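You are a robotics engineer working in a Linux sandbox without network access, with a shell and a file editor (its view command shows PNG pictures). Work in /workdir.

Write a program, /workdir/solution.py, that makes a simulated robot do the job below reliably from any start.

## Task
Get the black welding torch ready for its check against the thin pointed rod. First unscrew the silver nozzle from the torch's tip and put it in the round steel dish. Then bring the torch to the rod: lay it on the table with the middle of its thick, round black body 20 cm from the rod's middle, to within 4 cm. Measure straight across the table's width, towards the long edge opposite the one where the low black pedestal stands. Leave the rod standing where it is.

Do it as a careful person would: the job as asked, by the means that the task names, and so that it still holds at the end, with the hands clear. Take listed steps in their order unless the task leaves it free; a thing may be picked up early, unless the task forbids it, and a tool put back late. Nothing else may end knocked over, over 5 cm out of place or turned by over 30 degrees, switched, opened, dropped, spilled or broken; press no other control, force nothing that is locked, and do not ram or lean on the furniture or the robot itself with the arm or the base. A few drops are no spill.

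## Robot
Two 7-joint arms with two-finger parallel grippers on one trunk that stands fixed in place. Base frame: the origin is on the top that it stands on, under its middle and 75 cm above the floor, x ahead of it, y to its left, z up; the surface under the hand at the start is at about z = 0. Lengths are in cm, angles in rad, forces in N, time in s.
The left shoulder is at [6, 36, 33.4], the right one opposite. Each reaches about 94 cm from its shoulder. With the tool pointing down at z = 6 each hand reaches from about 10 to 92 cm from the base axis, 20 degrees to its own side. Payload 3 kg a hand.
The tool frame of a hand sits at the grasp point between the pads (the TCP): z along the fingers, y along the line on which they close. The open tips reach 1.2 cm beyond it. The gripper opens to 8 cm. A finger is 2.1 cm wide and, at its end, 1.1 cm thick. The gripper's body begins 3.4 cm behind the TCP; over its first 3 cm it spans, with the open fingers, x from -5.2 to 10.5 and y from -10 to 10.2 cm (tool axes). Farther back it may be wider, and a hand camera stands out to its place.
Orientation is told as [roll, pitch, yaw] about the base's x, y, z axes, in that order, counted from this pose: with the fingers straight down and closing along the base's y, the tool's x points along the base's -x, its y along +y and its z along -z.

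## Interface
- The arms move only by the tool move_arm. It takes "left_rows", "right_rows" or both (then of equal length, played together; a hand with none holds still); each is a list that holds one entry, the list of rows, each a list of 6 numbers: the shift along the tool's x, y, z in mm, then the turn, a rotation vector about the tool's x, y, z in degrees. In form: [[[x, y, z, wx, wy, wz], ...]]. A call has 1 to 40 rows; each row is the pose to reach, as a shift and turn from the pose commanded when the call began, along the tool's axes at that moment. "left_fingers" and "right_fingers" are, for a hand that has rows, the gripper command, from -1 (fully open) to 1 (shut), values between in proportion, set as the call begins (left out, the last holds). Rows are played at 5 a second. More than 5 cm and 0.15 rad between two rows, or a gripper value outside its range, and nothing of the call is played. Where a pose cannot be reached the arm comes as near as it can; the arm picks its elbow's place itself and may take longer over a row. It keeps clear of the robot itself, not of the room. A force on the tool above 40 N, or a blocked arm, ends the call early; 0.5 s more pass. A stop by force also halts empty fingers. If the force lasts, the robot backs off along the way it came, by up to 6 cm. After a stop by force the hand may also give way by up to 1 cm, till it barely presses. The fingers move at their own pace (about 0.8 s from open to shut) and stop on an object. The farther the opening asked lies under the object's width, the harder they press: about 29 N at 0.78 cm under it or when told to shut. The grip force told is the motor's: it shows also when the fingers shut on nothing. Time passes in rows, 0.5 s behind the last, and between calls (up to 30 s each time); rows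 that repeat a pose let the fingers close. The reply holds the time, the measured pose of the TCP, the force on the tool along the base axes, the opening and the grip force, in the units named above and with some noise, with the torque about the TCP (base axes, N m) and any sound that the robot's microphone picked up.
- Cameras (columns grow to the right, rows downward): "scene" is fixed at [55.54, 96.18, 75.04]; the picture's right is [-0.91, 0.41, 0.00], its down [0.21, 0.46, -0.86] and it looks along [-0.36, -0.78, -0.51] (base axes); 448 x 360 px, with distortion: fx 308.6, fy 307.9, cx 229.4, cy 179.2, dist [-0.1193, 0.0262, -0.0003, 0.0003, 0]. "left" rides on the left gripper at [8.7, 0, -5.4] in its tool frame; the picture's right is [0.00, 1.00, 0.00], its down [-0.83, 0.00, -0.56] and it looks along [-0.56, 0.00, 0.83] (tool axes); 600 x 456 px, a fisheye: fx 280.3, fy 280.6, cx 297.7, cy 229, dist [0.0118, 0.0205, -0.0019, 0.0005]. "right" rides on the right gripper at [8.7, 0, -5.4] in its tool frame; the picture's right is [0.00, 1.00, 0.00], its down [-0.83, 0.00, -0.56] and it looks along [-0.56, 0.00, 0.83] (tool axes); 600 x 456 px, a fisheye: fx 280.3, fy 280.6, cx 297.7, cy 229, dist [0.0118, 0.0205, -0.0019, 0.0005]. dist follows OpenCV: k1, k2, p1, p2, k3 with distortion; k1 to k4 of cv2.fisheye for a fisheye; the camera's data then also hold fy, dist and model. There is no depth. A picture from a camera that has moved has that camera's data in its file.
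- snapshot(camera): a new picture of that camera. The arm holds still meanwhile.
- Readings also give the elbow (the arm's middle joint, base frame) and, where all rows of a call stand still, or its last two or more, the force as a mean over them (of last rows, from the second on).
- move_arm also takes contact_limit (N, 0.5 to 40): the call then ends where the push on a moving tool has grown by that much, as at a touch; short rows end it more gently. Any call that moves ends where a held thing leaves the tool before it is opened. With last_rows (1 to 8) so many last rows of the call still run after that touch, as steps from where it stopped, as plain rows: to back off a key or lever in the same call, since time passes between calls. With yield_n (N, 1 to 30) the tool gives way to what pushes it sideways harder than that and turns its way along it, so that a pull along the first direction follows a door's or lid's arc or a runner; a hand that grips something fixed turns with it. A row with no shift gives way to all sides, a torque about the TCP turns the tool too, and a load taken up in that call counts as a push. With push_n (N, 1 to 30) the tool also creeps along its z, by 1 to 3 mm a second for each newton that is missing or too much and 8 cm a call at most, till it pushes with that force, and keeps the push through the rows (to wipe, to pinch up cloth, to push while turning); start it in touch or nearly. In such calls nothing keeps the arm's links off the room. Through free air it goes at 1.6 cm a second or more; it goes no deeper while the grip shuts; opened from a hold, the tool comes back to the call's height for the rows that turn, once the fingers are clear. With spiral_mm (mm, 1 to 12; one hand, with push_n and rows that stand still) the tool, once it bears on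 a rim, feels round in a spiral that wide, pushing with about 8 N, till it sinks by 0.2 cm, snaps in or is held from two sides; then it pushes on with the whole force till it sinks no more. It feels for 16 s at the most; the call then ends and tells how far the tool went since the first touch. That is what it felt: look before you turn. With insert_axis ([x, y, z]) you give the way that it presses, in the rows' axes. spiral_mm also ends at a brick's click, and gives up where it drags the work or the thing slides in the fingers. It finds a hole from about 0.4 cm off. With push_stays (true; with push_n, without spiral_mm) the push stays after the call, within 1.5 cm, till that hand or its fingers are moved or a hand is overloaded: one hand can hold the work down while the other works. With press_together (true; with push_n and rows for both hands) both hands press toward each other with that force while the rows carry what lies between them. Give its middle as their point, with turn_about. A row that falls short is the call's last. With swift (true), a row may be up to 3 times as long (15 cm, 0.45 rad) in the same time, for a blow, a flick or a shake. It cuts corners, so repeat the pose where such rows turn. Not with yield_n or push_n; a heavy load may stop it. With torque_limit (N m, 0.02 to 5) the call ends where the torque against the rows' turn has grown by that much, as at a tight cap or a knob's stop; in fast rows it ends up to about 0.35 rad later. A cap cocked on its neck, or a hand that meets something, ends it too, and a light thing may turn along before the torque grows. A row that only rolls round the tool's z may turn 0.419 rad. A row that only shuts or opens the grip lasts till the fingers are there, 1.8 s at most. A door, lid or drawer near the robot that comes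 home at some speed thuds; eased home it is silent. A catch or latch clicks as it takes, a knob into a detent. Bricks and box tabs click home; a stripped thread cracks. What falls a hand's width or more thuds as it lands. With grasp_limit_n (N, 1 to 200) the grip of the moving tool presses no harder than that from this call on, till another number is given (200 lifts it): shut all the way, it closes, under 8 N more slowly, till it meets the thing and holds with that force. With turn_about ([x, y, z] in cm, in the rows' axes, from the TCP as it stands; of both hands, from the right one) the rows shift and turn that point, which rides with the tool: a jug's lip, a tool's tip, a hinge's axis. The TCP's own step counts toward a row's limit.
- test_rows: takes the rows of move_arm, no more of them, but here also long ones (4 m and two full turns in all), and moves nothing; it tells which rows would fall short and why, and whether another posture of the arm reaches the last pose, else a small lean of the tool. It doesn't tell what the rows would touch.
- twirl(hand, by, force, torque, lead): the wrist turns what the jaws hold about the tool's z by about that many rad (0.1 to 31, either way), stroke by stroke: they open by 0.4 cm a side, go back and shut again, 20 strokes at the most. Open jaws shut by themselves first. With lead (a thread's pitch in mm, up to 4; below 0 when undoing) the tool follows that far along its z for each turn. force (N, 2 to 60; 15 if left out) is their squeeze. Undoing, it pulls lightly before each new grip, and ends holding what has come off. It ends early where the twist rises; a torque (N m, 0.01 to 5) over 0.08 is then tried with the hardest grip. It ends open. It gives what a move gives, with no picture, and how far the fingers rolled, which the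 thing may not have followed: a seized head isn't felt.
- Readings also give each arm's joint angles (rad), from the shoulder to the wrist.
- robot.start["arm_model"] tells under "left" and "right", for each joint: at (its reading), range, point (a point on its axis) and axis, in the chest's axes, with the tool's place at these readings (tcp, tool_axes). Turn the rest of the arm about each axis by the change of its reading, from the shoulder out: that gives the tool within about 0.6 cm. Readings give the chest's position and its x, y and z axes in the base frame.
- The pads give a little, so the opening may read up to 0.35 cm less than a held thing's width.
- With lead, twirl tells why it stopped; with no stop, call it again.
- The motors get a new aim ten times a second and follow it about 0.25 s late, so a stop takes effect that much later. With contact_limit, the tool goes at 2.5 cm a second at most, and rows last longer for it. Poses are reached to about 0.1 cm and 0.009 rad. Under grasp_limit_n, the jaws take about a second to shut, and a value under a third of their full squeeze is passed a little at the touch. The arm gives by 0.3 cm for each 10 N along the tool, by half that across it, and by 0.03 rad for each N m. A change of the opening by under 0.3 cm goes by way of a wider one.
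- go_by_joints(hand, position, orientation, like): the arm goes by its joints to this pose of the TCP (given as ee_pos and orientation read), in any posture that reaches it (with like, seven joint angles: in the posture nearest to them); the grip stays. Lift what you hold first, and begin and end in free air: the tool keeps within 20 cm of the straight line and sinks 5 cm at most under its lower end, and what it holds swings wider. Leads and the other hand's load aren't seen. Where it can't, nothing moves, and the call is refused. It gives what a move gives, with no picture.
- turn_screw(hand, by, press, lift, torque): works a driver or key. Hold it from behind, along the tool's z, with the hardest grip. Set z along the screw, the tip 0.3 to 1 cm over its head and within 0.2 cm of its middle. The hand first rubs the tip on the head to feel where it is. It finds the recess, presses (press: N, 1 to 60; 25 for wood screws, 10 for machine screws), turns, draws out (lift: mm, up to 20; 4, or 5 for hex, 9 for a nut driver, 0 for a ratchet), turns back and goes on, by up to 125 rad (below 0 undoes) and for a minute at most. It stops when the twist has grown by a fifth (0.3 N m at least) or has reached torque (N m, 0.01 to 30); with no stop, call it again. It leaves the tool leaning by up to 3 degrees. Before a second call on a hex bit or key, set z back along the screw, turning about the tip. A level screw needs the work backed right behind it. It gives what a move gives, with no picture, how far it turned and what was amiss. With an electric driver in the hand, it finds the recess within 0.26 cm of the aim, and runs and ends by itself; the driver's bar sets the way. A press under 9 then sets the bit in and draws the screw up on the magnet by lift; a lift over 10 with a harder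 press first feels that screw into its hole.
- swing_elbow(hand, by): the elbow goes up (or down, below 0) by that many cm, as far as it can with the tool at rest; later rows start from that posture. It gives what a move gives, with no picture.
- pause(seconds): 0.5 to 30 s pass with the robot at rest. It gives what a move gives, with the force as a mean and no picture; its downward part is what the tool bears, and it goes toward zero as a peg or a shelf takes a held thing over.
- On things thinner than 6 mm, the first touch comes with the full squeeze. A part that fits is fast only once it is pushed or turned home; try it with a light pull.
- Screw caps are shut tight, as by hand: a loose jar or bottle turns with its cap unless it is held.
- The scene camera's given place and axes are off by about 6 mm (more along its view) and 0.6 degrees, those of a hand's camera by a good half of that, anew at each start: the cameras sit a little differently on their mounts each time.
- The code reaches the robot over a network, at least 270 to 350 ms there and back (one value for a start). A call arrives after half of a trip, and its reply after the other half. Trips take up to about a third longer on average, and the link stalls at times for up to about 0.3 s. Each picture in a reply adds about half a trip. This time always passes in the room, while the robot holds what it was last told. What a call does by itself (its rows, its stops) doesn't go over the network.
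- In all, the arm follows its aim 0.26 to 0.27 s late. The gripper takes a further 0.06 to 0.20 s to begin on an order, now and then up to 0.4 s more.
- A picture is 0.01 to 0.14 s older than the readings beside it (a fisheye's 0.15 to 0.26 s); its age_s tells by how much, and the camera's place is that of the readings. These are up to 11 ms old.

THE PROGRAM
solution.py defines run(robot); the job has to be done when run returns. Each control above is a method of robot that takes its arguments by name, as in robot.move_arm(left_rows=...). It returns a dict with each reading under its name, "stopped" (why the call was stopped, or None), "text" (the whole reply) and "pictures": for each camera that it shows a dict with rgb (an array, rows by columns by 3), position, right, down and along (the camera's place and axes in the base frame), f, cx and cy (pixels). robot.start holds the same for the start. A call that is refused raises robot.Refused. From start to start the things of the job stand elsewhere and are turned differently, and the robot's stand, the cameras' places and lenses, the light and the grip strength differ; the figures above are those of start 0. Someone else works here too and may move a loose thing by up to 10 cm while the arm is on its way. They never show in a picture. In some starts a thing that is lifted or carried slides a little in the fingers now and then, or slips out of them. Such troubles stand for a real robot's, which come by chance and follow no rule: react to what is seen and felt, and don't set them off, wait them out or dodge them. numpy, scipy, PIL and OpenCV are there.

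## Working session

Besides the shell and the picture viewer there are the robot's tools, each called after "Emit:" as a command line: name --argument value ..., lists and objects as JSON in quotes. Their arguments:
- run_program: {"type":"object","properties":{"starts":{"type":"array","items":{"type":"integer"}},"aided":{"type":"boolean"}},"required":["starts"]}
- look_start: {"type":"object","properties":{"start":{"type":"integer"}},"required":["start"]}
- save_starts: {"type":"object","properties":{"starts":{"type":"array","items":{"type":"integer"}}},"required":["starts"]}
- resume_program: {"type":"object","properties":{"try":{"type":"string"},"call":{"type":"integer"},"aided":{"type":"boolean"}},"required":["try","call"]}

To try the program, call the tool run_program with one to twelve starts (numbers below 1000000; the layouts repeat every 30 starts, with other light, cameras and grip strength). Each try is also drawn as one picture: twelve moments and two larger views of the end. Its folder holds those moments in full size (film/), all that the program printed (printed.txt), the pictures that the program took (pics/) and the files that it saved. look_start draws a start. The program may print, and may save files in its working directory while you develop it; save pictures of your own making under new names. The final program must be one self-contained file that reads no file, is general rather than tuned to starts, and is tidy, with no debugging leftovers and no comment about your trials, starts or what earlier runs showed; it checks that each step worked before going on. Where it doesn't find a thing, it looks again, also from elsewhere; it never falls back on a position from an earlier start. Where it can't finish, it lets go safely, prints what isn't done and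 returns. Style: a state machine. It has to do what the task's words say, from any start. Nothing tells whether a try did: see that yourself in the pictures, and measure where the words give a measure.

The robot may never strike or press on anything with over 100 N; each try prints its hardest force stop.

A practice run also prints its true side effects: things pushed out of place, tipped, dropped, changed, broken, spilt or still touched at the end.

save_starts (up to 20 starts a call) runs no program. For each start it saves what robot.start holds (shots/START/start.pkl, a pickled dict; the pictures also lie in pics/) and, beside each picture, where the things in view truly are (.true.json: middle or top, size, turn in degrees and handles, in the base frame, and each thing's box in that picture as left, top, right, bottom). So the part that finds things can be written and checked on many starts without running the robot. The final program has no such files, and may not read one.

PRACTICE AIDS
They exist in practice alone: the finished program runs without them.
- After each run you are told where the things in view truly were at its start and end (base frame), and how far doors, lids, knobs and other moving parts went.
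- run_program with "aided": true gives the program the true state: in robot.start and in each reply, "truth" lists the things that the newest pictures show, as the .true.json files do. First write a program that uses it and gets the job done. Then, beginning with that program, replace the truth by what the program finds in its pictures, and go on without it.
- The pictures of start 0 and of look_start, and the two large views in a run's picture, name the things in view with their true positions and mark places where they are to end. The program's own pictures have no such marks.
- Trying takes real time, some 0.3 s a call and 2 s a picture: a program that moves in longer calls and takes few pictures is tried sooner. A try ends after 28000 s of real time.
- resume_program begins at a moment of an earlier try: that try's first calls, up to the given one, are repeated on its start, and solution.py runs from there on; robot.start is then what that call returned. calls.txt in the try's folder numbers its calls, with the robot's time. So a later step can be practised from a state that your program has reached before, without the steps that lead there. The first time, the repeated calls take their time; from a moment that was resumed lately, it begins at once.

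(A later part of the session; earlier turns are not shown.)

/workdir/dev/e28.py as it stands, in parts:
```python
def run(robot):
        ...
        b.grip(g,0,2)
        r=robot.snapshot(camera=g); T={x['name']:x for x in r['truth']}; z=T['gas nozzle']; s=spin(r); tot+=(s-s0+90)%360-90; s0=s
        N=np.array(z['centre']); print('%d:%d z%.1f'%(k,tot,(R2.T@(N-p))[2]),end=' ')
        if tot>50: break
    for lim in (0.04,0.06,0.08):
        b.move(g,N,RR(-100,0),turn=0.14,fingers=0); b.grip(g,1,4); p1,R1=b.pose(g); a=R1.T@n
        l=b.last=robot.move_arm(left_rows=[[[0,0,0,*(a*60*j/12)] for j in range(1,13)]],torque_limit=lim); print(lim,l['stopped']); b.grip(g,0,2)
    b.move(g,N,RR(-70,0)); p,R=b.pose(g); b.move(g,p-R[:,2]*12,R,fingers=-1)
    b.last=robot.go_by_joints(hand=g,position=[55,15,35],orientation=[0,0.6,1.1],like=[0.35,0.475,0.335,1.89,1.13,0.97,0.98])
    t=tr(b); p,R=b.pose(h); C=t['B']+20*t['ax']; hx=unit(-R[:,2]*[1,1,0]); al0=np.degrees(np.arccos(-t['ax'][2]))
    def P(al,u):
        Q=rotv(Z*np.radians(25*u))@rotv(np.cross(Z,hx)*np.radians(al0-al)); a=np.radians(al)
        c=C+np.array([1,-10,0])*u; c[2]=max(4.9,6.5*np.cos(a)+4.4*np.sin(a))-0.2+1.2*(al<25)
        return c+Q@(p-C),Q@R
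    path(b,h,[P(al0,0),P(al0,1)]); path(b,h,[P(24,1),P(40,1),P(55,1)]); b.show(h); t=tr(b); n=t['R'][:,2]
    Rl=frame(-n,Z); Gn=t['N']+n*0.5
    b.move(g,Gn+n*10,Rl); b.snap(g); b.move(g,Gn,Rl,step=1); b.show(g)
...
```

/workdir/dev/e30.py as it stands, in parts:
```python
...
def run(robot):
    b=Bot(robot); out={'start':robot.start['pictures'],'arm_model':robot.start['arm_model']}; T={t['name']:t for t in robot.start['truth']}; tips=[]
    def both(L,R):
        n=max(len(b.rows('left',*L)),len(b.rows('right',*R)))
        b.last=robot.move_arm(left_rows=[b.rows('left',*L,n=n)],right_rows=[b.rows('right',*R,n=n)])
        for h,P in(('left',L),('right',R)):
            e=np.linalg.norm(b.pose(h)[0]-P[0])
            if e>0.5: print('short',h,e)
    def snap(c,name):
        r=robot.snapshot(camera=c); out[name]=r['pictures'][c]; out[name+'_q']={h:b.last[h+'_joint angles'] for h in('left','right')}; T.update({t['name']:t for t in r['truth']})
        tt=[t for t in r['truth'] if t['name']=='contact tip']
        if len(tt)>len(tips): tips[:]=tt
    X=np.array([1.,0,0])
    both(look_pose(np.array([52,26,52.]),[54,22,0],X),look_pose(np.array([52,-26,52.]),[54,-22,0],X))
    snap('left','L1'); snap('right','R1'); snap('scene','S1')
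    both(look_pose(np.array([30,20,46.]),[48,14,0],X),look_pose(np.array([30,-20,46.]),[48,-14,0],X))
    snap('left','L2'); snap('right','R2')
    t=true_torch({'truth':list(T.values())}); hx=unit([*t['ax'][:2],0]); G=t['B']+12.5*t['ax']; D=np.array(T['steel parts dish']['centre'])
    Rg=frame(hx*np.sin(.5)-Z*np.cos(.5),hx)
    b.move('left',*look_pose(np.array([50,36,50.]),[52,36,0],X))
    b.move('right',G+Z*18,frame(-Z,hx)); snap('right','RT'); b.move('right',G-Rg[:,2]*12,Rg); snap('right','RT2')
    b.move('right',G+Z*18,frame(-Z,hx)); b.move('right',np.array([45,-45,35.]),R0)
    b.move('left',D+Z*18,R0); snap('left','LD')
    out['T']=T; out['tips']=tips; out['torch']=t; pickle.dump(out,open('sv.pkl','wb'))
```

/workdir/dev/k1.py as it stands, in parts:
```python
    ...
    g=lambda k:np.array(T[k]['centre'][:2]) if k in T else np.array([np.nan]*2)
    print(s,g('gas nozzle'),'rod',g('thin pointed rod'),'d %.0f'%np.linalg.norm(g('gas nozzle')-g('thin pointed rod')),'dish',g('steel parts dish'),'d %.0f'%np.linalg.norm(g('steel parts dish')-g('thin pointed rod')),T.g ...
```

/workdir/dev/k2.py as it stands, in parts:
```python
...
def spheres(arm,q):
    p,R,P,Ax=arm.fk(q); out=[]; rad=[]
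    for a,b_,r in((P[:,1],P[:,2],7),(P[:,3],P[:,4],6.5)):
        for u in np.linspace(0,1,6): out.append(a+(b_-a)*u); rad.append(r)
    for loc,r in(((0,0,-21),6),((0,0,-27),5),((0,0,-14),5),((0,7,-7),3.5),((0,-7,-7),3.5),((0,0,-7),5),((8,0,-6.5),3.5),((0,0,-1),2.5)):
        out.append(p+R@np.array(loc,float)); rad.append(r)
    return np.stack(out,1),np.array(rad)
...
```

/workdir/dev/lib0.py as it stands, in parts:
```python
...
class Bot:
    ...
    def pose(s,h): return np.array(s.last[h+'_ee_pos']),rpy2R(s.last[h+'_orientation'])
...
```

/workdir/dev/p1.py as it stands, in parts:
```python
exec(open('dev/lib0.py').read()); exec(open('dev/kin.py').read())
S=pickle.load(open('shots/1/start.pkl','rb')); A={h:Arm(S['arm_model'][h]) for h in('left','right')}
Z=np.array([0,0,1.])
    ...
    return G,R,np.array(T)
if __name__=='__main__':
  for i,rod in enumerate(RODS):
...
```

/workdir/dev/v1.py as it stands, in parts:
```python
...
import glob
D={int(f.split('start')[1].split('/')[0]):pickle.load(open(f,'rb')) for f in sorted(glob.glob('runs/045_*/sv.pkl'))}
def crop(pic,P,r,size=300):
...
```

View /workdir/v/a.png

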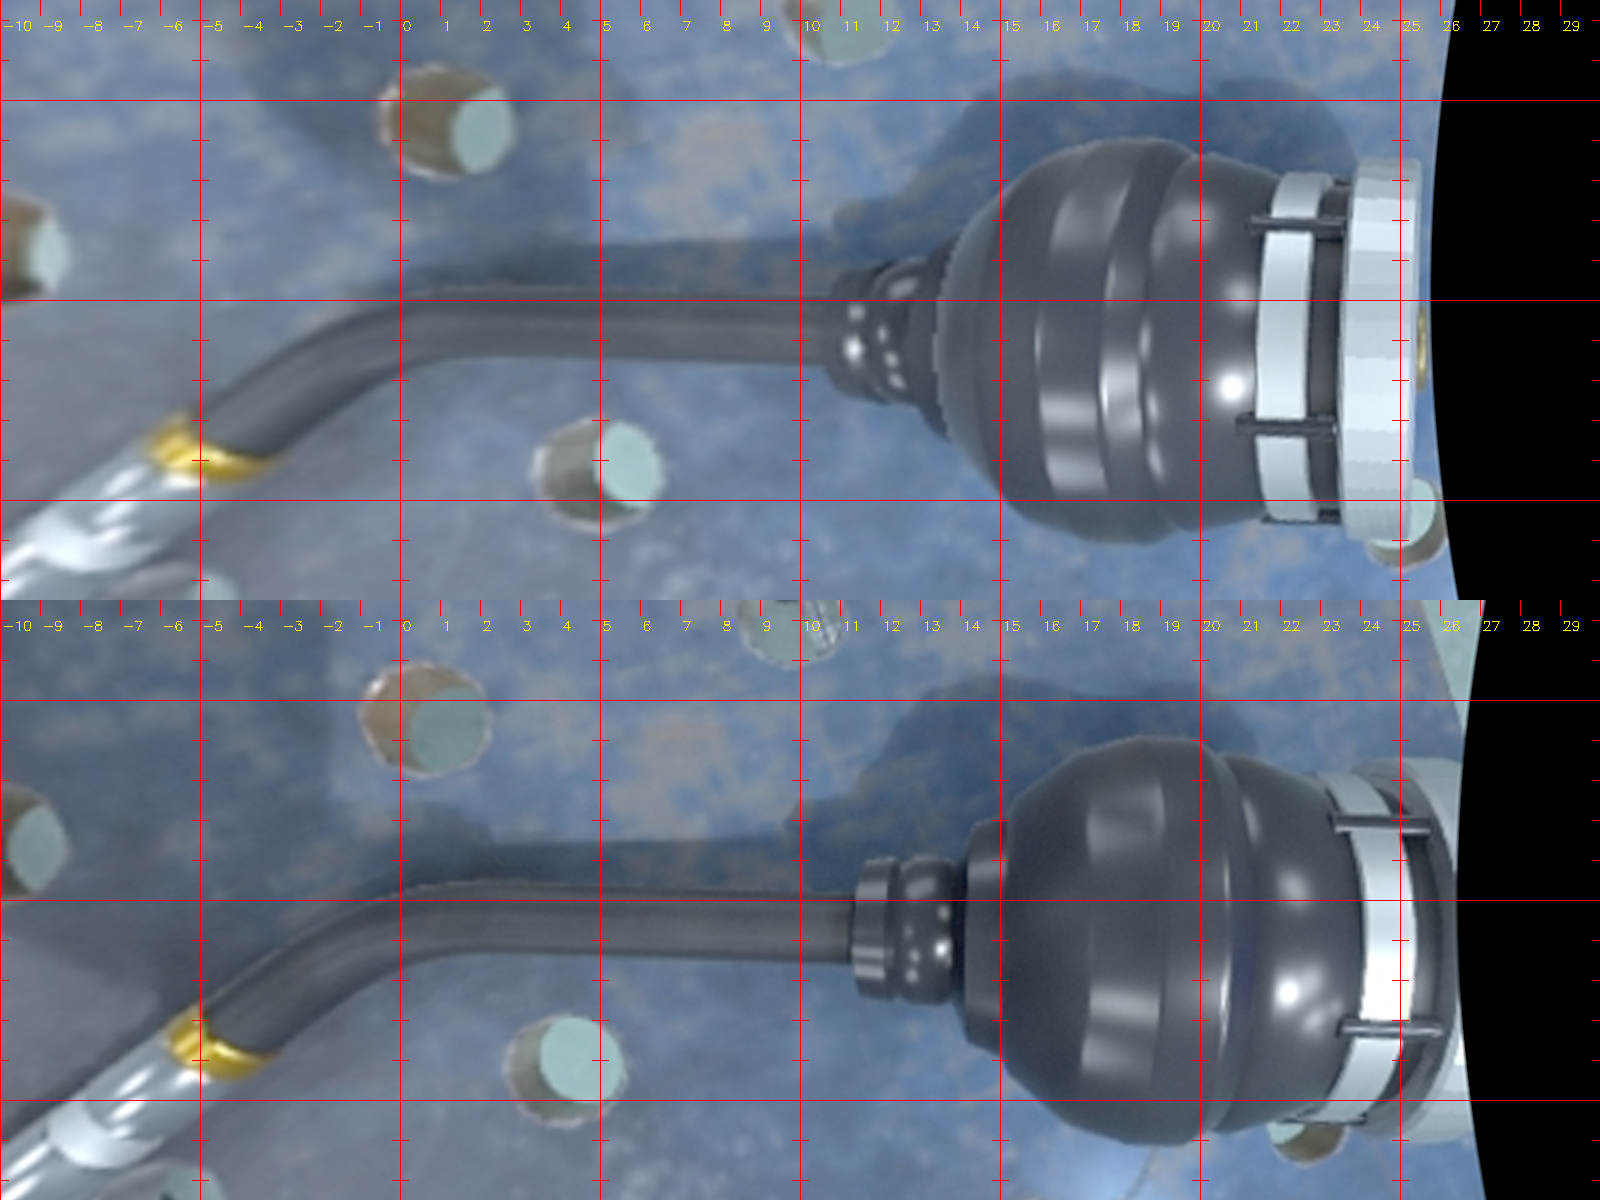

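```bash
mkdir -p /workdir/src; cd /workdir; cat > src/a_base.py <<'EOF'
"""Unscrew the welding torch's nozzle, put it in the dish and lay the torch down by the rod.

Lengths are in cm, angles in rad, forces in N, all in the base frame unless said otherwise.
A pose is a pair (position, rotation matrix).
"""
import cv2
import numpy as np
from scipy.spatial.transform import Rotation

X, Y, Z = np.eye(3)
FLAT = np.array([1.0, 1.0, 0.0])
HANDS = ("left", "right")
OTHER = {"left": "right", "right": "left"}
TOOL_DOWN = np.diag([-1.0, 1.0, -1.0])

# The things of the job. The torch's frame sits in the nut at the root of its neck,
# with z along the neck (away from the body) and x towards the side that the neck bends to.
TABLE_HALF_WIDTH, TABLE_HALF_LENGTH = 38.0, 58.0
ROD_HEIGHT, GOAL_DISTANCE = 13.7, 20.0
DISH_RADIUS, DISH_RIM, DISH_FLOOR = 7.3, 4.2, 1.4
NUT_WIDTH, NOZZLE_WIDTH = 3.63, 1.9
BODY_MIDDLE, BODY_RADIUS = np.array([0.0, 0.0, -6.4]), 4.9
FLANGE_DEPTH = 13.05
BEND = np.array([0.0, 0.0, 12.5])
NOZZLE_AXIS = np.array([np.sin(0.70), 0.0, np.cos(0.70)])
NOZZLE_MIDDLE = BEND + 7.6 * NOZZLE_AXIS
LYING_DIP = 0.185


class Trouble(Exception):
    """A step did not work."""


# ---------------------------------------------------------------- geometry

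def unit(v):
    v = np.asarray(v, float)
    return v / np.linalg.norm(v, axis=-1, keepdims=True)


def turn(vector):
    return Rotation.from_rotvec(vector).as_matrix()


def turn_between(a, b):
    """The rotation vector, in a's axes, that takes the axes a to the axes b."""
    return Rotation.from_matrix(a.T @ b).as_rotvec()


def axes(z, x):
    """The axes with this z, and x as near to the given one as can be."""
    z = unit(z)
    x = unit(x - z * np.dot(x, z))
    return np.column_stack([x, np.cross(z, x), z])


def level(angle):
    return np.stack([np.cos(angle), np.sin(angle), np.zeros_like(angle)], -1)


def bearing(v):
    return np.arctan2(v[1], v[0])


def place(pose, points):
    return pose[0] + np.asarray(points, float) @ pose[1].T


def compose(a, b):
    return place(a, b[0]), a[1] @ b[1]


def inverse(pose):
    return -pose[1].T @ pose[0], pose[1].T


def shifted(pose, shift):
    return pose[0] + shift, pose[1]


def steps(poses, length, angle):
    """The poses along a path, after its first, no farther apart than length and angle."""
    out = []
    for (p, a), (q, b) in zip(poses, poses[1:]):
        w = turn_between(a, b)
        n = max(1, int(np.ceil(max(np.linalg.norm(q - p) / length, np.linalg.norm(w) / angle))))
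        out += [(p + (q - p) * k / n, a @ turn(w * k / n)) for k in range(1, n + 1)]
    return out


def lying(middle, heading, roll):
    """The pose of the torch on the table: its body's middle, its neck's heading, its bend's roll from up."""
    neck = level(heading) * np.cos(LYING_DIP) - Z * np.sin(LYING_DIP)
    rotation = axes(neck, Z) @ turn(Z * roll)
    return np.array([middle[0], middle[1], BODY_RADIUS]) - rotation @ BODY_MIDDLE, rotation


def climb(score, start, step, rounds=4):
    """The parameters near start with the best score, found by a pattern search with ever shorter steps."""
    best, step = np.array(start, float), np.array(step, float)
    top = score(best)
    for _ in range(rounds):
        for _ in range(12):
            before = top
            for move in np.vstack([np.diag(step), -np.diag(step)]):
                value = score(best + move)
                if value > top:
                    best, top = best + move, value
            if top == before:
                break
        step = step / 2
    return best, top
EOF
cat > src/b_body.py <<'EOF'


# ---------------------------------------------------------------- the robot's shape

# Spheres (x, y, z, radius) round the hand with its camera and wrist, in the tool frame, and round the torch.
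HAND_SHAPE = np.array([[0, y, -6.8, 3.6] for y in (-6.8, -3.4, 0, 3.4, 6.8)] + [
    [-2.5, 0, -6.5, 3], [8, 0, -6, 3.2], [0, 2.5, -1, 2.2], [0, -2.5, -1, 2.2],
    [0, 0, -14, 5.5], [0, 0, -21, 6], [0, 0, -28, 6]])
TORCH_SHAPE = np.array([[0, 0, -10.5, 4.9], [*BODY_MIDDLE, BODY_RADIUS]] + [[0, 0, z, 1] for z in (3.5, 6.5, 9.5)]
                       + [[*(BEND + d * NOZZLE_AXIS), 1] for d in (0, 3, 6, 9.5)])
# Capsules (end, end, radius) round the trunk: the mast with its foot and bracket, and the arms' feet.
TRUNK = [((0, 0, 0), (0, 0, 5), 4.5), ((1.5, 0, 8), (-9, 0, 10), 3.5), ((0, 0, 0), (0, 0, 120), 2)] + [
    part for y in (36, -36) for part in (((6, y, 0), (6, y, 33), 7.5), ((3, y, 3), (-3, y, 3), 9.5))]


def put(pose, shape):
    return np.column_stack([place(pose, shape[:, :3]), shape[:, 3]])


def gaps(spheres, capsules):
    """For each sphere, the room between it and the nearest capsule."""
    a, b, radius = (np.array(part, float) for part in zip(*capsules))
    offset, along = spheres[..., None, :3] - a, b - a
    t = np.clip((offset * along).sum(-1) / ((along * along).sum(-1) + 1e-9), 0, 1)
    return (np.linalg.norm(offset - t[..., None] * along, axis=-1) - radius).min(-1) - spheres[..., 3]


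def as_capsules(spheres):
    return [(s[:3], s[:3], s[3]) for s in spheres]


class Chain:
    """An arm's kinematics, for many postures at once."""

    def __init__(self, model, chest):
        self.home, self.limits = np.array(model["at"]), np.array(model["range"])
        self.points, self.hinges = np.array(model["point"]) + chest, unit(model["axis"])
        self.tool = np.array(model["tcp"]) + chest, Rotation.from_matrix(np.array(model["tool_axes"]).T).as_matrix()

    def forward(self, q):
        rotation, shift, points, hinges = np.tile(np.eye(3), (len(q), 1, 1)), np.zeros((len(q), 3)), [], []
        for j, (point, hinge) in enumerate(zip(self.points, self.hinges)):
            points.append(rotation @ point + shift)
            hinges.append(rotation @ hinge)
            joint = turn(np.outer(q[:, j] - self.home[j], hinge))
            shift = shift + np.einsum("nij,nj->ni", rotation, point - joint @ point)
            rotation = rotation @ joint
        return rotation @ self.tool[0] + shift, rotation @ self.tool[1], np.stack(points, 1), np.stack(hinges, 1)

    def solve(self, pose, q, rounds=30):
        """Postures near q that reach the pose, and how far each is from a joint's limit (below 0: it falls short)."""
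        low, high = self.limits.T
        for k in range(rounds):
            position, rotation, points, hinges = self.forward(q)
            error = np.hstack([(pose[0] - position) / 30,
                               Rotation.from_matrix(pose[1] @ rotation.transpose(0, 2, 1)).as_rotvec()])
            jacobian_t = np.concatenate([np.cross(hinges, (position[:, None] - points) / 30), hinges], 2)
            jacobian = jacobian_t.transpose(0, 2, 1)
            relief = -0.3 * ((2 * q - low - high) / (high - low)) ** 5 * (k < rounds - 4)
            wanted = error[..., None] - jacobian @ relief[..., None]
            move = (jacobian_t @ np.linalg.solve(jacobian @ jacobian_t + 0.002 * np.eye(6), wanted))[..., 0] + relief
            q = np.clip(q + move * np.minimum(1, 0.4 / (abs(move).max(1, keepdims=True) + 1e-9)), low, high)
        miss = np.linalg.norm(error, axis=1)
        return q, np.where(miss < 0.01, np.minimum(q - low, high - q).min(1), -miss)

    def shape(self, q):
        """Spheres round the arm and its hand, for each posture."""
        position, rotation, points, _ = self.forward(q)
        links = [points[:, a] + (points[:, b] - points[:, a]) * t for a, b in ((1, 2), (3, 4)) for t in np.linspace(0, 1, 6)]
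        hand = position[:, None] + HAND_SHAPE[:, :3] @ rotation.transpose(0, 2, 1)
        radii = np.r_[np.full(len(links), 6.8), HAND_SHAPE[:, 3]]
        return np.dstack([np.concatenate([np.stack(links, 1), hand], 1), np.tile(radii, (len(q), 1))])
EOF
cat > src/c_see.py <<'EOF'


# ---------------------------------------------------------------- seeing

class View:
    """A picture that can be asked for its light and colour at points in the room; unseen points give NaN."""

    def __init__(self, picture, hidden=()):
        self.picture, self.eye = picture, np.array(picture["position"], float)
        self.axes = np.array([picture["right"], picture["down"], picture["along"]], float)
        rgb = cv2.GaussianBlur(picture["rgb"].astype(np.float32), (0, 0), 0.7)
        red, green, blue = np.log(rgb + 10).transpose(2, 0, 1)
        self.layers = {"light": np.log(rgb.mean(2) + 10), "green": green - (red + blue) / 2, "warm": red - blue}
        blind = np.zeros(red.shape, np.uint8)
        if picture["model"] == "fisheye":
            rows, columns = np.indices(blind.shape)
            blind[np.hypot(columns - picture["cx"], rows - picture["cy"]) > 1.1 * picture["f"]] = 1
        for *centre, radius in hidden:
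            distance, pixel = np.linalg.norm(centre - self.eye), self.project(np.array(centre))
            if distance > 1.5 * radius and pixel[0] > -1e3:
                cv2.circle(blind, tuple(int(v) for v in pixel), int(picture["f"] * radius / distance), 1, -1)
        for layer in self.layers.values():
            layer[blind > 0] = np.nan

    def project(self, points):
        x, y, z = np.moveaxis((points - self.eye) @ self.axes.T, -1, 0)
        k, r = self.picture["dist"], np.hypot(x, y) + 1e-9
        angle = np.arctan2(r, z)
        if self.picture["model"] == "fisheye":
            s, widest = angle ** 2, 1.5
            scale = angle * (1 + s * (k[0] + s * (k[1] + s * (k[2] + s * k[3])))) / r
        else:
            s, widest = np.tan(np.minimum(angle, 1.0)) ** 2, 1.0
            scale = np.sqrt(s) * (1 + s * (k[0] + s * (k[1] + s * k[4]))) / r
        pixel = np.stack([self.picture["f"] * x * scale + self.picture["cx"],
                          self.picture["fy"] * y * scale + self.picture["cy"]], -1)
        return np.where(angle[..., None] < widest, pixel, -1e4)

    def at(self, layer, points):
        pixels = self.project(points).astype(np.float32)
        shape = pixels.shape[:-1]
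        pixels = pixels.reshape(shape[0], -1, 2)
        return cv2.remap(self.layers[layer], pixels, None, cv2.INTER_LINEAR, borderValue=np.nan).reshape(shape)


def soft(contrast, full):
    """A contrast as a vote between -1 and 1; what is not seen does not vote."""
    return np.nan_to_num(np.tanh(contrast / full))


def grid(centre, half, step):
    """Points on the table's plane, in rows along x and columns along y."""
    x, y = (np.arange(-h, h + step / 2, step) for h in np.broadcast_to(half, 2))
    return np.dstack([*np.meshgrid(x, y, indexing="ij"), np.zeros((len(x), len(y)))]) + np.asarray(centre) * FLAT


def peaks(score, points, count, apart):
    """The best places in a map of scores, with their scores."""
    score, found = score.copy(), []
    for _ in range(count):
        best = np.unravel_index(score.argmax(), score.shape)
        found.append((points[best], score[best]))
        score[np.linalg.norm(points - points[best], axis=-1) < apart] = -np.inf
    return found


class Table:
    """The table top: its middle, and the level direction across it that leads away from the pedestal."""

    def __init__(self, middle, across):
        self.middle, self.across, self.along = middle, across, np.cross(Z, across)

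    def inside(self, points):
        """How far points lie within the table's edge."""
        offset = points - self.middle
        return np.minimum(TABLE_HALF_WIDTH - abs(offset @ self.across), TABLE_HALF_LENGTH - abs(offset @ self.along))

    def points(self, step):
        x, y, _ = np.moveaxis(grid(np.zeros(3), (TABLE_HALF_WIDTH, TABLE_HALF_LENGTH), step), -1, 0)
        return self.middle + x[..., None] * self.across + y[..., None] * self.along


def find_table(views):
    """Fit the top's rectangle against the green floor, then look for the dark pedestal beyond its long edges."""
    points = grid(20 * X, 110, 1.0)
    floors, lights = [], []
    for view in views:
        green, light = view.at("green", points), view.at("light", points)
        seen = np.clip(green[np.isfinite(green)] * 400 + 100, 0, 255).astype(np.uint8)
        split = (cv2.threshold(seen, 0, 255, cv2.THRESH_OTSU)[0] - 100) / 400
        floors.append(np.tanh((green - split) / 0.03))
        lights.append(light - np.median(light[green > split]))
    floor = np.nan_to_num(np.fmax.reduce(floors)).astype(np.float32)
    x, y, _ = np.moveaxis(grid(np.zeros(3), 80, 1.0), -1, 0)
    best = (-np.inf, None, None)
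    for angle in np.arange(0, np.pi, np.pi / 180):
        u, v = x * np.cos(angle) + y * np.sin(angle), y * np.cos(angle) - x * np.sin(angle)
        beyond = np.maximum(abs(u) - TABLE_HALF_WIDTH, abs(v) - TABLE_HALF_LENGTH)
        band = (np.clip(beyond, -1, 1) * np.clip(6 - abs(beyond), 0, 1)).astype(np.float32)
        middle, score = peaks(cv2.filter2D(floor, -1, band / abs(band).sum()), points, 1, 1)[0]
        best = max(best, (score, middle, angle), key=lambda fit: fit[0])
    score, middle, angle = best
    u, v = ((points - middle) @ level(angle + k) for k in (0, np.pi / 2))
    dark = sum(cv2.erode(((light < -0.8) & (floor < 0.5)).astype(np.uint8), np.ones((7, 7))).astype(float)
               for light, floor in zip(lights, floors))
    ahead, behind = (dark[(abs(side * u - TABLE_HALF_WIDTH - 22) < 22) & (abs(v) < TABLE_HALF_LENGTH)].sum()
                     for side in (1, -1))
    if DEBUG: print('table', round(float(score), 2), ahead, behind)
    if score < 0.4 or max(ahead, behind) < 2 * min(ahead, behind) + 30:
        return None
    return Table(middle, level(angle) * (-1 if ahead > behind else 1))


def find_rod(views, points):
    """The foot of a thin dark upright line that the views agree on; points is a grid with steps of 0.4."""
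    heights = np.linspace(2, ROD_HEIGHT - 1, 8)[:, None] * Z
    total, bases = 0, []
    for view in views:
        line = points[..., None, :] + heights
        side = unit(np.cross(Z, line - view.eye)) * np.maximum(0.8, np.linalg.norm(line - view.eye, axis=-1, keepdims=True) / 90)
        flanks = np.minimum(view.at("light", line + side), view.at("light", line - side))
        votes = soft(flanks - view.at("light", line), 0.2).mean(-1).astype(np.float32)
        total = total + cv2.GaussianBlur(cv2.dilate(np.maximum(votes, 0) ** 2, np.ones((3, 3))), (0, 0), 1.0) ** 0.5
    (foot, score), (_, second) = peaks(total / len(views), points, 2, 6)
    if DEBUG: print('rod', round(float(score), 2), round(float(second), 2))
    return foot if score > 0.35 and score > 1.15 * second else None


def find_dish(views, points):
    """The middle of a bright round rim that the views agree on."""
    around = level(np.arange(0, 2 * np.pi, np.pi / 12))
    total = 0
    for view in views:
        inner, outer = (view.at("light", points[..., None, :] + around * (DISH_RADIUS + d) + Z * DISH_RIM) for d in (-0.9, 0.9))
        total = total + soft(inner - outer, 0.25).mean(-1)
    total[gaps(np.dstack([points, np.full(total.shape, DISH_RADIUS - 2)]), TRUNK) < 0] = 0
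    (middle, score), (_, second) = peaks(total / len(views), points, 2, 12)
    if DEBUG: print('dish', round(float(score), 2), round(float(second), 2))
    return middle if score > 0.3 and score > 1.15 * second else None


# The black part's outline: height along the torch's z, radius, and the radius's slope.
OUTLINE = np.array([[z, 0.9, 0] for z in np.arange(1.8, 10.5, 1.2)] + [
    [0.6, 1.8, 0], [-0.8, 1.8, 0], [-2.2, 2.85, -0.4], [-3.0, 3.5, -1.0], [-3.5, 3.95, -0.8], [-4.0, 4.3, -0.6],
    [-4.5, 4.55, -0.4], [-5.5, 4.85, -0.15], [-6.5, 4.9, 0], [-8.3, 4.5, 0.2], [-9.2, 4.25, 0.3]])


def contour(eye, origin, axis, profile):
    """Where a turned shape's outline lies as seen from the eye, and the outward normals there."""
    height, radius, slope = (np.tile(column, 2) for column in np.asarray(profile, float).T)
    eye_height = (eye - origin) @ axis
    toward = eye - origin - eye_height * axis
    cosine = np.clip((radius - slope * (height - eye_height)) / np.linalg.norm(toward), -1, 1)
    sine = np.sqrt(1 - cosine ** 2) * np.repeat([1, -1], len(profile))
    radial = np.outer(cosine, unit(toward)) + np.outer(sine, np.cross(axis, unit(toward)))
    return origin + np.outer(height, axis) + radius[:, None] * radial, unit(radial - np.outer(slope, axis))


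def facing(eye, origin, axis, height, radius):
    """Three points on the eye's side of a ring."""
    ring = axes(axis, eye - origin)
    return origin + height * axis + radius * level(np.array([-0.6, 0, 0.6])) @ ring.T


def edge_votes(view, layer, points, normals, reach, full):
    outer, inner = view.at(layer, np.stack([points + normals * reach, points - normals * reach]))
    return soft(outer - inner, full)


def torch_score(view, pose, reach):
    """How well the view shows the torch at this pose: black outline, silver rings and brass ring."""
    origin, neck = pose[0], pose[1][:, 2]
    bend, tip = place(pose, BEND), pose[1] @ NOZZLE_AXIS
    parts = [contour(view.eye, origin, neck, OUTLINE), contour(view.eye, bend, tip, [[d, 0.9, 0] for d in (1.8, 2.7, 3.6)])]
    parts += [(facing(view.eye, origin, neck, z, r), np.tile(-neck, (3, 1))) for z, r in ((-9.7, 4.2), (-11.3, 4.6))]
    black = edge_votes(view, "light", *(np.vstack(column) for column in zip(*parts)), reach, 0.3)
    ring, before, after = view.at("warm", np.stack([facing(view.eye, bend, tip, 4.65 + d, 1.0) for d in (0, -0.9, 0.9)]))
    return (black.sum() + 2 * soft(ring - (before + after) / 2, 0.5).sum()) / (len(black) + 6)


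def fit_torch(views, guess, reaches):
    """Refine (x, y, heading, roll) of the lying torch."""
    for reach in reaches:
        guess, score = climb(lambda g: np.mean([torch_score(v, lying(g[:2], g[2], g[3]), reach) for v in views]),
                             guess, np.array([1, 1, 0.07, 0.4]) * reach, 3)
    return guess, score


def find_torch(views, points):
    """The lying torch as (x, y, heading, roll): a dark ball with a thin dark neck running out of it."""
    around = level(np.arange(0, 2 * np.pi, np.pi / 8))
    total = 0
    for view in views:
        middle = points[..., None, :] + Z * BODY_RADIUS
        sight = unit(middle - view.eye)
        right = unit(np.cross(sight, view.axes[1]))
        rays = around[:, :1] * right + around[:, 1:2] * np.cross(sight, right)
        total = total + soft(view.at("light", middle + rays * 5.8) - view.at("light", middle + rays * 3.6), 0.4).mean(-1)
    total[gaps(np.dstack([points, np.full(total.shape, BODY_RADIUS - 1)]), TRUNK) < 0] = 0
    fits = []
    for middle, _ in peaks(total, points, 3, 8):
        guesses = [(*middle[:2], heading, roll) for heading in np.arange(0, 2 * np.pi, 0.06) for roll in (-1.5, 0, 1.5)]
        guess = max(guesses, key=lambda g: sum(torch_score(v, lying(g[:2], g[2], g[3]), 0.7) for v in views[:3]))
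        fits.append(fit_torch(views, guess, (0.7, 0.45)))
    guess, score = max(fits, key=lambda fit: fit[1])
    if DEBUG: print('torch', [round(float(f[1]), 2) for f in fits])
    return guess if score > 0.25 else None
EOF
cat > dev/t2.py <<'EOF'
import time,glob,pickle,sys
DEBUG=True
for f in ('a_base','b_body','c_see'): exec(open(f'src/{f}.py').read())
np.set_printoptions(precision=2,suppress=True,linewidth=200)
D={int(f.split('start')[1].split('/')[0]):pickle.load(open(f,'rb')) for f in sorted(glob.glob('runs/045_*/sv.pkl'))}
def mkview(d,k):
    C={h:Chain(d['arm_model'][h],np.array([0,0,33.4])) for h in HANDS}
    sp=np.vstack([C[h].shape(np.array([d[k+'_q'][h]]))[0] for h in HANDS])
    return View(d[k],sp[sp[:,3]>2.5])
if __name__=='__main__':
  import io,contextlib
  for s,d in D.items():
    T=d['T']; V=[mkview(d,k) for k in('L1','R1','S1','L2','R2')]; t0=time.time(); o=io.StringIO()
    with contextlib.redirect_stdout(o):
        tb=find_table(V); t1=time.time()
        if tb is not None:
            rod=find_rod(V,tb.points(0.4)); t2=time.time(); dish=find_dish(V,tb.points(0.7)); t3=time.time(); g=find_torch(V,tb.points(0.7)); t4=time.time()
    print(s,o.getvalue().replace('\n','; '))
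    if tb is None: continue
    e=lambda a,n: None if a is None else (a[:2]-np.array(T[n].get('centre',T[n].get('top'))[:2])).round(1)
    t=d['torch']; G=t['B']+12.5*t['ax']
    print('    tab',e(tb.middle,'welding table top'),round(np.degrees(bearing(tb.across)),1),'rod',e(rod,'thin pointed rod'),'dish',e(dish,'steel parts dish'),'torch',None if g is None else (lying(g[:2],*g[2:])[0]-G,np.degrees([g[2]-bearing(-t['ax']),g[3]]).round()),'t',np.diff([t0,t1,t2,t3,t4]).round(1))
EOF
python dev/t2.py
```

```text
60 table 0.56 1501.0 0.0; rod 0.77 0.26; dish 0.47 0.27; torch [0.63, 0.15, 0.2]; 
    tab [-0.1  1.9] -135.0 rod [-0.   0.2] dish [-0.7 -0.3] torch (array([-0.2 ,  0.68,  0.08]), array([ 4., 67.])) t [0.8 0.7 0.3 2.6]
64 table 0.66 1333.0 0.0; rod 0.78 0.22; dish 0.76 0.26; torch [0.59, 0.14, 0.26]; 
    tab [ 1. -1.] -180.0 rod [ 0.3 -0.4] dish [-0.2 -0.2] torch (array([0.24, 0.  , 0.07]), array([ 3., 97.])) t [0.8 0.6 0.3 2.6]
69 table 0.65 1592.0 0.0; rod 0.87 0.22; dish 0.71 0.27; torch [0.54, 0.17, 0.12]; 
    tab [1. 0.] -180.0 rod [-0.2 -0.4] dish [-0.3 -0.2] torch (array([ 0.08, -0.39,  0.07]), array([  5., 103.])) t [0.8 0.6 0.3 2.5]
72 table 0.64 1382.0 0.0; rod 0.88 0.21; dish 0.7 0.24; torch [0.49, 0.21, 0.12]; 
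    tab [1. 0.] -180.0 rod [-0.2 -0.1] dish [-0.4  0.5] torch (array([-0.39,  0.45,  0.07]), array([  4., 104.])) t [0.8 0.7 0.4 2.6]
73 table 0.74 1427.0 0.0; rod 0.83 0.21; dish 0.67 0.24; torch [0.26, 0.12, 0.16]; 
    tab [ 2. -1.] -180.0 rod [ 0.  -0.4] dish [-0.1 -0.5] torch (array([ 6.72, -5.77,  0.07]), array([236., 160.])) t [0.8 0.6 0.3 2.7]
76 table 0.67 1067.0 0.0; rod 0.92 0.19; dish 0.86 0.23; torch [0.65, 0.14, 0.2]; 
    tab [ 1. -1.] -180.0 rod [0.  0.2] dish [-0.1  0.4] torch (array([-0.17, -0.18,  0.07]), array([ 4., 96.])) t [0.8 0.7 0.4 2.6]
79 table 0.66 1604.0 0.0; rod 0.88 0.24; dish 0.65 0.22; torch [0.33, 0.23, 0.17]; 
    tab [ 1. -1.] -180.0 rod [ 0.  -0.2] dish [-0.3 -0.2] torch (array([-0.97,  1.84,  0.07]), array([-0., 54.])) t [0.8 0.6 0.3 2.5]
82 table 0.71 907.0 0.0; rod 0.73 0.2; dish 0.66 0.24; torch [0.44, 0.23, 0.21]; 
    tab [1. 0.] -180.0 rod [ 0.2 -0.2] dish [ 0.6 -0.6] torch (array([ 0.26, -0.37,  0.07]), array([ 2., 49.])) t [0.8 0.6 0.3 2.4]
85 table 0.63 1533.0 0.0; rod 0.86 0.21; dish 0.67 0.29; torch [0.52, 0.17, 0.12]; 
    tab [ 1. -1.] -180.0 rod [0.1 0. ] dish [-0.3 -1. ] torch (array([-0.11,  0.35,  0.07]), array([ 3., 87.])) t [0.8 0.7 0.4 2.5]
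87 table 0.68 1032.0 0.0; rod 0.91 0.27; dish 0.71 0.22; torch [0.53, 0.17, 0.17]; 
    tab [1. 0.] -180.0 rod [ 0.  -0.4] dish [-0.1 -0.9] torch (array([ 0.06, -0.22,  0.07]), array([ 3., 83.])) t [0.8 0.6 0.3 2.5]
88 table 0.74 1829.0 0.0; rod 0.77 0.25; dish 0.75 0.26; torch [0.6, 0.19, 0.2]; 
    tab [2. 1.] -180.0 rod [0.6 0.2] dish [0.5 0.1] torch (array([0.78, 0.01, 0.07]), array([ 2., 86.])) t [0.8 0.6 0.3 2.5]
89 table 0.72 1923.0 0.0; rod 0.72 0.18; dish 0.71 0.24; torch [0.52, 0.24, 0.1]; 
    tab [1. 0.] -180.0 rod [-0.1  0.1] dish [0.4 0.1] torch (array([ 0.16, -0.5 ,  0.07]), array([ 3., 41.])) t [0.8 0.6 0.3 2.6]
```

```bash
cd /workdir; python - <<'EOF'
import re
a=open('src/a_base.py').read()
a=a[:a.index('def lying(')]+'''def lying(guess):
    """The torch's pose on the table from (x, y) of its body, its neck's heading and its bend's roll from up."""
    x, y, heading, roll = np.moveaxis(np.asarray(guess, float), -1, 0)
    angles = np.stack([heading, np.full_like(roll, np.pi / 2 + LYING_DIP), roll + np.pi], -1)
    rotation = Rotation.from_euler("ZYZ", angles).as_matrix()
    return np.stack([x, y, np.full_like(x, BODY_RADIUS)], -1) - rotation @ BODY_MIDDLE, rotation


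def climb(score, start, step):
    """The parameters near start with the best score; score rates a whole array of parameter rows."""
    best, rng = np.array(start, float), np.random.default_rng(0)
    for scale in (1, 1, 0.6, 0.4, 0.25, 0.15):
        trials = best + np.vstack([np.zeros(len(best)), rng.normal(size=(250, len(best)))]) * np.multiply(step, scale)
        scores = score(trials)
        best = trials[np.argsort(scores)[-4:]].mean(0)
    return best, scores.max()
'''
open('src/a_base.py','w').write(a)
c=open('src/c_see.py').read()
c=c[:c.index('def contour(')]+'''def sideways(eye, origin, axis):
    """For axes through origins: the eye's height along them, its distance from them, and the way to it and across."""
    height = ((eye - origin) * axis).sum(-1, keepdims=True)
    toward = eye - origin - height * axis
    return height, np.linalg.norm(toward, axis=-1, keepdims=True), unit(toward), np.cross(axis, unit(toward))


def contour(eye, origin, axis, profile):
    """Where a turned shape's outline lies as seen from the eye, and the outward normals there."""
    height, radius, slope = np.tile(np.asarray(profile, float), (2, 1)).T[..., None]
    origin, axis = origin[:, None], axis[:, None]
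    eye_height, distance, toward, across = sideways(eye, origin, axis)
    cosine = np.clip((radius - slope * (height - eye_height)) / distance, -1, 1)
    radial = cosine * toward + np.sqrt(1 - cosine ** 2) * np.repeat([[1], [-1]], len(profile), 0) * across
    return origin + height * axis + radius * radial, unit(radial - slope * axis)


def facing(eye, origin, axis, height, radius):
    """Three points on the eye's side of a ring, and the axis at each."""
    _, _, toward, across = sideways(eye, origin[:, None], axis[:, None])
    angle = np.array([[-0.6], [0.0], [0.6]])
    points = (origin + height * axis)[:, None] + radius * (np.cos(angle) * toward + np.sin(angle) * across)
    return points, np.broadcast_to(axis[:, None], points.shape)


def edge_votes(view, layer, parts, reach, full):
    """For each edge point of the parts, the vote that the layer rises along its normal."""
    points, normals = (np.concatenate(column, 1) for column in zip(*parts))
    return soft(view.at(layer, points + normals * reach) - view.at(layer, points - normals * reach), full)


def brass_votes(view, bend, tip, reach):
    """The votes that the brass ring behind the nozzle begins and ends where it should."""
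    (low, normal), (high, _) = (facing(view.eye, bend, tip, d, 1.0) for d in BRASS_RING)
    return edge_votes(view, "warm", [(low, normal), (high, -normal)], min(reach, 0.4), 0.5)


def torch_score(view, poses, reach):
    """How well the view shows the torch at each of these poses: black outline, silver rings and brass ring."""
    origin, rotation = poses
    neck, bend, tip = rotation[..., 2], origin + rotation @ BEND, rotation @ NOZZLE_AXIS
    parts = [contour(view.eye, origin, neck, OUTLINE), contour(view.eye, bend, tip, BENT_OUTLINE)]
    parts += [facing(view.eye, origin, -neck, depth, radius) for depth, radius in SILVER_RINGS]
    return np.hstack([edge_votes(view, "light", parts, reach, 0.3), brass_votes(view, bend, tip, reach)]).mean(1)


def fit_torch(views, guess, reaches):
    """Refine (x, y, heading, roll) of the lying torch."""
    for reach in reaches:
        guess, score = climb(lambda g: np.mean([torch_score(v, lying(g), reach) for v in views], 0),
                             guess, np.array([1, 1, 0.07, 0.5]) * reach)
    return guess, score


def find_torch(views, points):
    """The lying torch as (x, y, heading, roll): a dark ball with a thin dark neck running out of it."""
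    around = level(np.arange(0, 2 * np.pi, np.pi / 8))
    total = 0
    for view in views:
        middle = points[..., None, :] + Z * BODY_RADIUS
        sight = unit(middle - view.eye)
        right = unit(np.cross(sight, view.axes[1]))
        rays = around[:, :1] * right + around[:, 1:2] * np.cross(sight, right)
        total = total + soft(view.at("light", middle + rays * 5.8) - view.at("light", middle + rays * 3.6), 0.4).mean(-1)
    total[gaps(np.dstack([points, np.full(total.shape, BODY_RADIUS - 1)]), TRUNK) < 0] = 0
    fits = []
    for middle, _ in peaks(total, points, 3, 8):
        guesses = np.array([(*spot[:2], heading, roll) for spot in grid(middle, 2.4, 1.2).reshape(-1, 3)
                            for heading in np.arange(0, 2 * np.pi, 0.08) for roll in (-1.5, 0, 1.5)])
        scores = sum(torch_score(view, lying(guesses), 0.8) for view in views)
        fits.append(fit_torch(views, guesses[scores.argmax()], (0.8, 0.45)))
    guess, score = max(fits, key=lambda fit: fit[1])
    if DEBUG: print('torch', [round(float(f[1]), 2) for f in fits])
    return guess if score > 0.25 else None
'''
c=c.replace("[-9.2, 4.25, 0.3]])\n","[-9.2, 4.25, 0.3]])\nBENT_OUTLINE = [[d, 0.9, 0] for d in (2.0, 2.8, 3.6)]\nSILVER_RINGS = ((9.7, 4.2), (11.3, 4.6))\nBRASS_RING = (4.3, 5.0)\n")
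open('src/c_see.py','w').write(c)
EOF
cat > dev/t3.py <<'EOF'
exec(open('dev/t2.py').read().split("if __name__")[0])
# calibrate the model's shape parameters on the close-ups
import itertools
data=[]
for s,d in D.items():
    t=d['torch']; V=[View(d[k]) for k in('RT','RT2')]; C=t['B']+18.9*t['ax']
    g,sc=fit_torch(V,[*C[:2],bearing(-t['ax'])+0.04,1.5],(0.6,0.3,0.15)); data.append([V,g,t]); 
def total(refit):
    tot=[]
    for x in data:
        if refit: x[1],sc=fit_torch(x[0],x[1],(0.15,))
        tot.append(np.mean([torch_score(v,lying(x[1][None]),0.15)[0] for v in x[0]]))
    return np.mean(tot)
P=dict(bz=12.5,ang=0.70,b0=4.3,b1=5.0,dip=0.185,r1=9.7,r2=11.3,nr=0.9)
def setp():
    global BEND,NOZZLE_AXIS,BRASS_RING,LYING_DIP,SILVER_RINGS
    BEND=np.array([0,0,P['bz']]); NOZZLE_AXIS=np.array([np.sin(P['ang']),0,np.cos(P['ang'])]); BRASS_RING=(P['b0'],P['b1']); LYING_DIP=P['dip']; SILVER_RINGS=((P['r1'],4.2),(P['r2'],4.6)); OUTLINE[:8,1]=P['nr']
    for b in BENT_OUTLINE: b[1]=P['nr']
for it in range(4):
    for k,st in dict(bz=.1,ang=.02,b0=.1,b1=.1,dip=.01,r1=.1,r2=.1,nr=.03).items():
        v0=P[k]; res=[]
        for j in range(-3,4): P[k]=v0+j*st; setp(); res.append((total(k in('bz','ang','dip') and abs(j)<3),P[k]))
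        P[k]=max(res)[1]; setp(); total(True)
    print(round(total(True),3),{k:round(v,3) for k,v in P.items()})
for V,g,t in data:
    p=lying(g); n=p[1]@NOZZLE_AXIS; Bn=place(p,BEND); print(p[0]-(t['B']+12.5*t['ax']),np.degrees([g[2]-bearing(-t['ax']),g[3]]).round(1),'N along %.2f'%((t['N']-Bn)@n),'off',t['N']-Bn-n*((t['N']-Bn)@n),'n err %.1f'%np.degrees(np.arccos(n@t['R'][:,2])))
EOF
time python dev/t3.py
```

```text
0.637 {'bz': 12.3, 'ang': 0.74, 'b0': 4.2, 'b1': 5.1, 'dip': 0.195, 'r1': 9.6, 'r2': 11.3, 'nr': 0.87}
0.64 {'bz': 12.5, 'ang': 0.72, 'b0': 4.2, 'b1': 5.1, 'dip': 0.195, 'r1': 9.6, 'r2': 11.3, 'nr': 0.87}
0.64 {'bz': 12.5, 'ang': 0.72, 'b0': 4.2, 'b1': 5.1, 'dip': 0.195, 'r1': 9.6, 'r2': 11.3, 'nr': 0.87}
0.64 {'bz': 12.5, 'ang': 0.72, 'b0': 4.2, 'b1': 5.1, 'dip': 0.195, 'r1': 9.6, 'r2': 11.3, 'nr': 0.87}
[ 0.51 -0.03  0.02] [ 1.7 66.1] N along 8.03 off [ 0.22  0.27 -1.07] n err 9.4
[-0.16  0.37  0.01] [ 0.6 94.6] N along 7.29 off [0.17 0.21 1.3 ] n err 9.6
[0.82 0.23 0.01] [ 2.1 75. ] N along 7.43 off [-0.11  0.04 -0.3 ] n err 3.8
[0.95 0.05 0.01] [ 1.9 73.7] N along 7.53 off [-0.32  0.11 -0.41] n err 4.5
[0.52 0.25 0.01] [ 2.2 77.3] N along 7.52 off [ 0.14 -0.04 -0.11] n err 2.4
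[ 0.7  -0.35  0.01] [ 2. 79.] N along 8.01 off [-0.31  0.1   0.04] n err 1.2
[ 0.7  -0.25  0.01] [ 2.1 84.5] N along 7.91 off [-0.34  0.16  0.53] n err 2.8
[0.63 0.37 0.01] [ 1.6 75.6] N along 7.27 off [-0.08  0.03 -0.24] n err 3.1
[ 0.33 -0.07  0.01] [ 2.1 85.2] N along 7.85 off [0.04 0.04 0.58] n err 3.3
[ 0.17 -0.39  0.01] [ 1.9 76.3] N along 8.18 off [ 0.2  -0.06 -0.2 ] n err 2.8
[0.15 0.74 0.01] [ 0.8 90.6] N along 6.92 off [0.07 0.12 0.92] n err 6.9
[1.02 0.04 0.01] [ 2.  77.9] N along 7.53 off [-0.45  0.14 -0.07] n err 1.9
real	0m49.363s
user	0m49.267s
sys	0m0.216s
```

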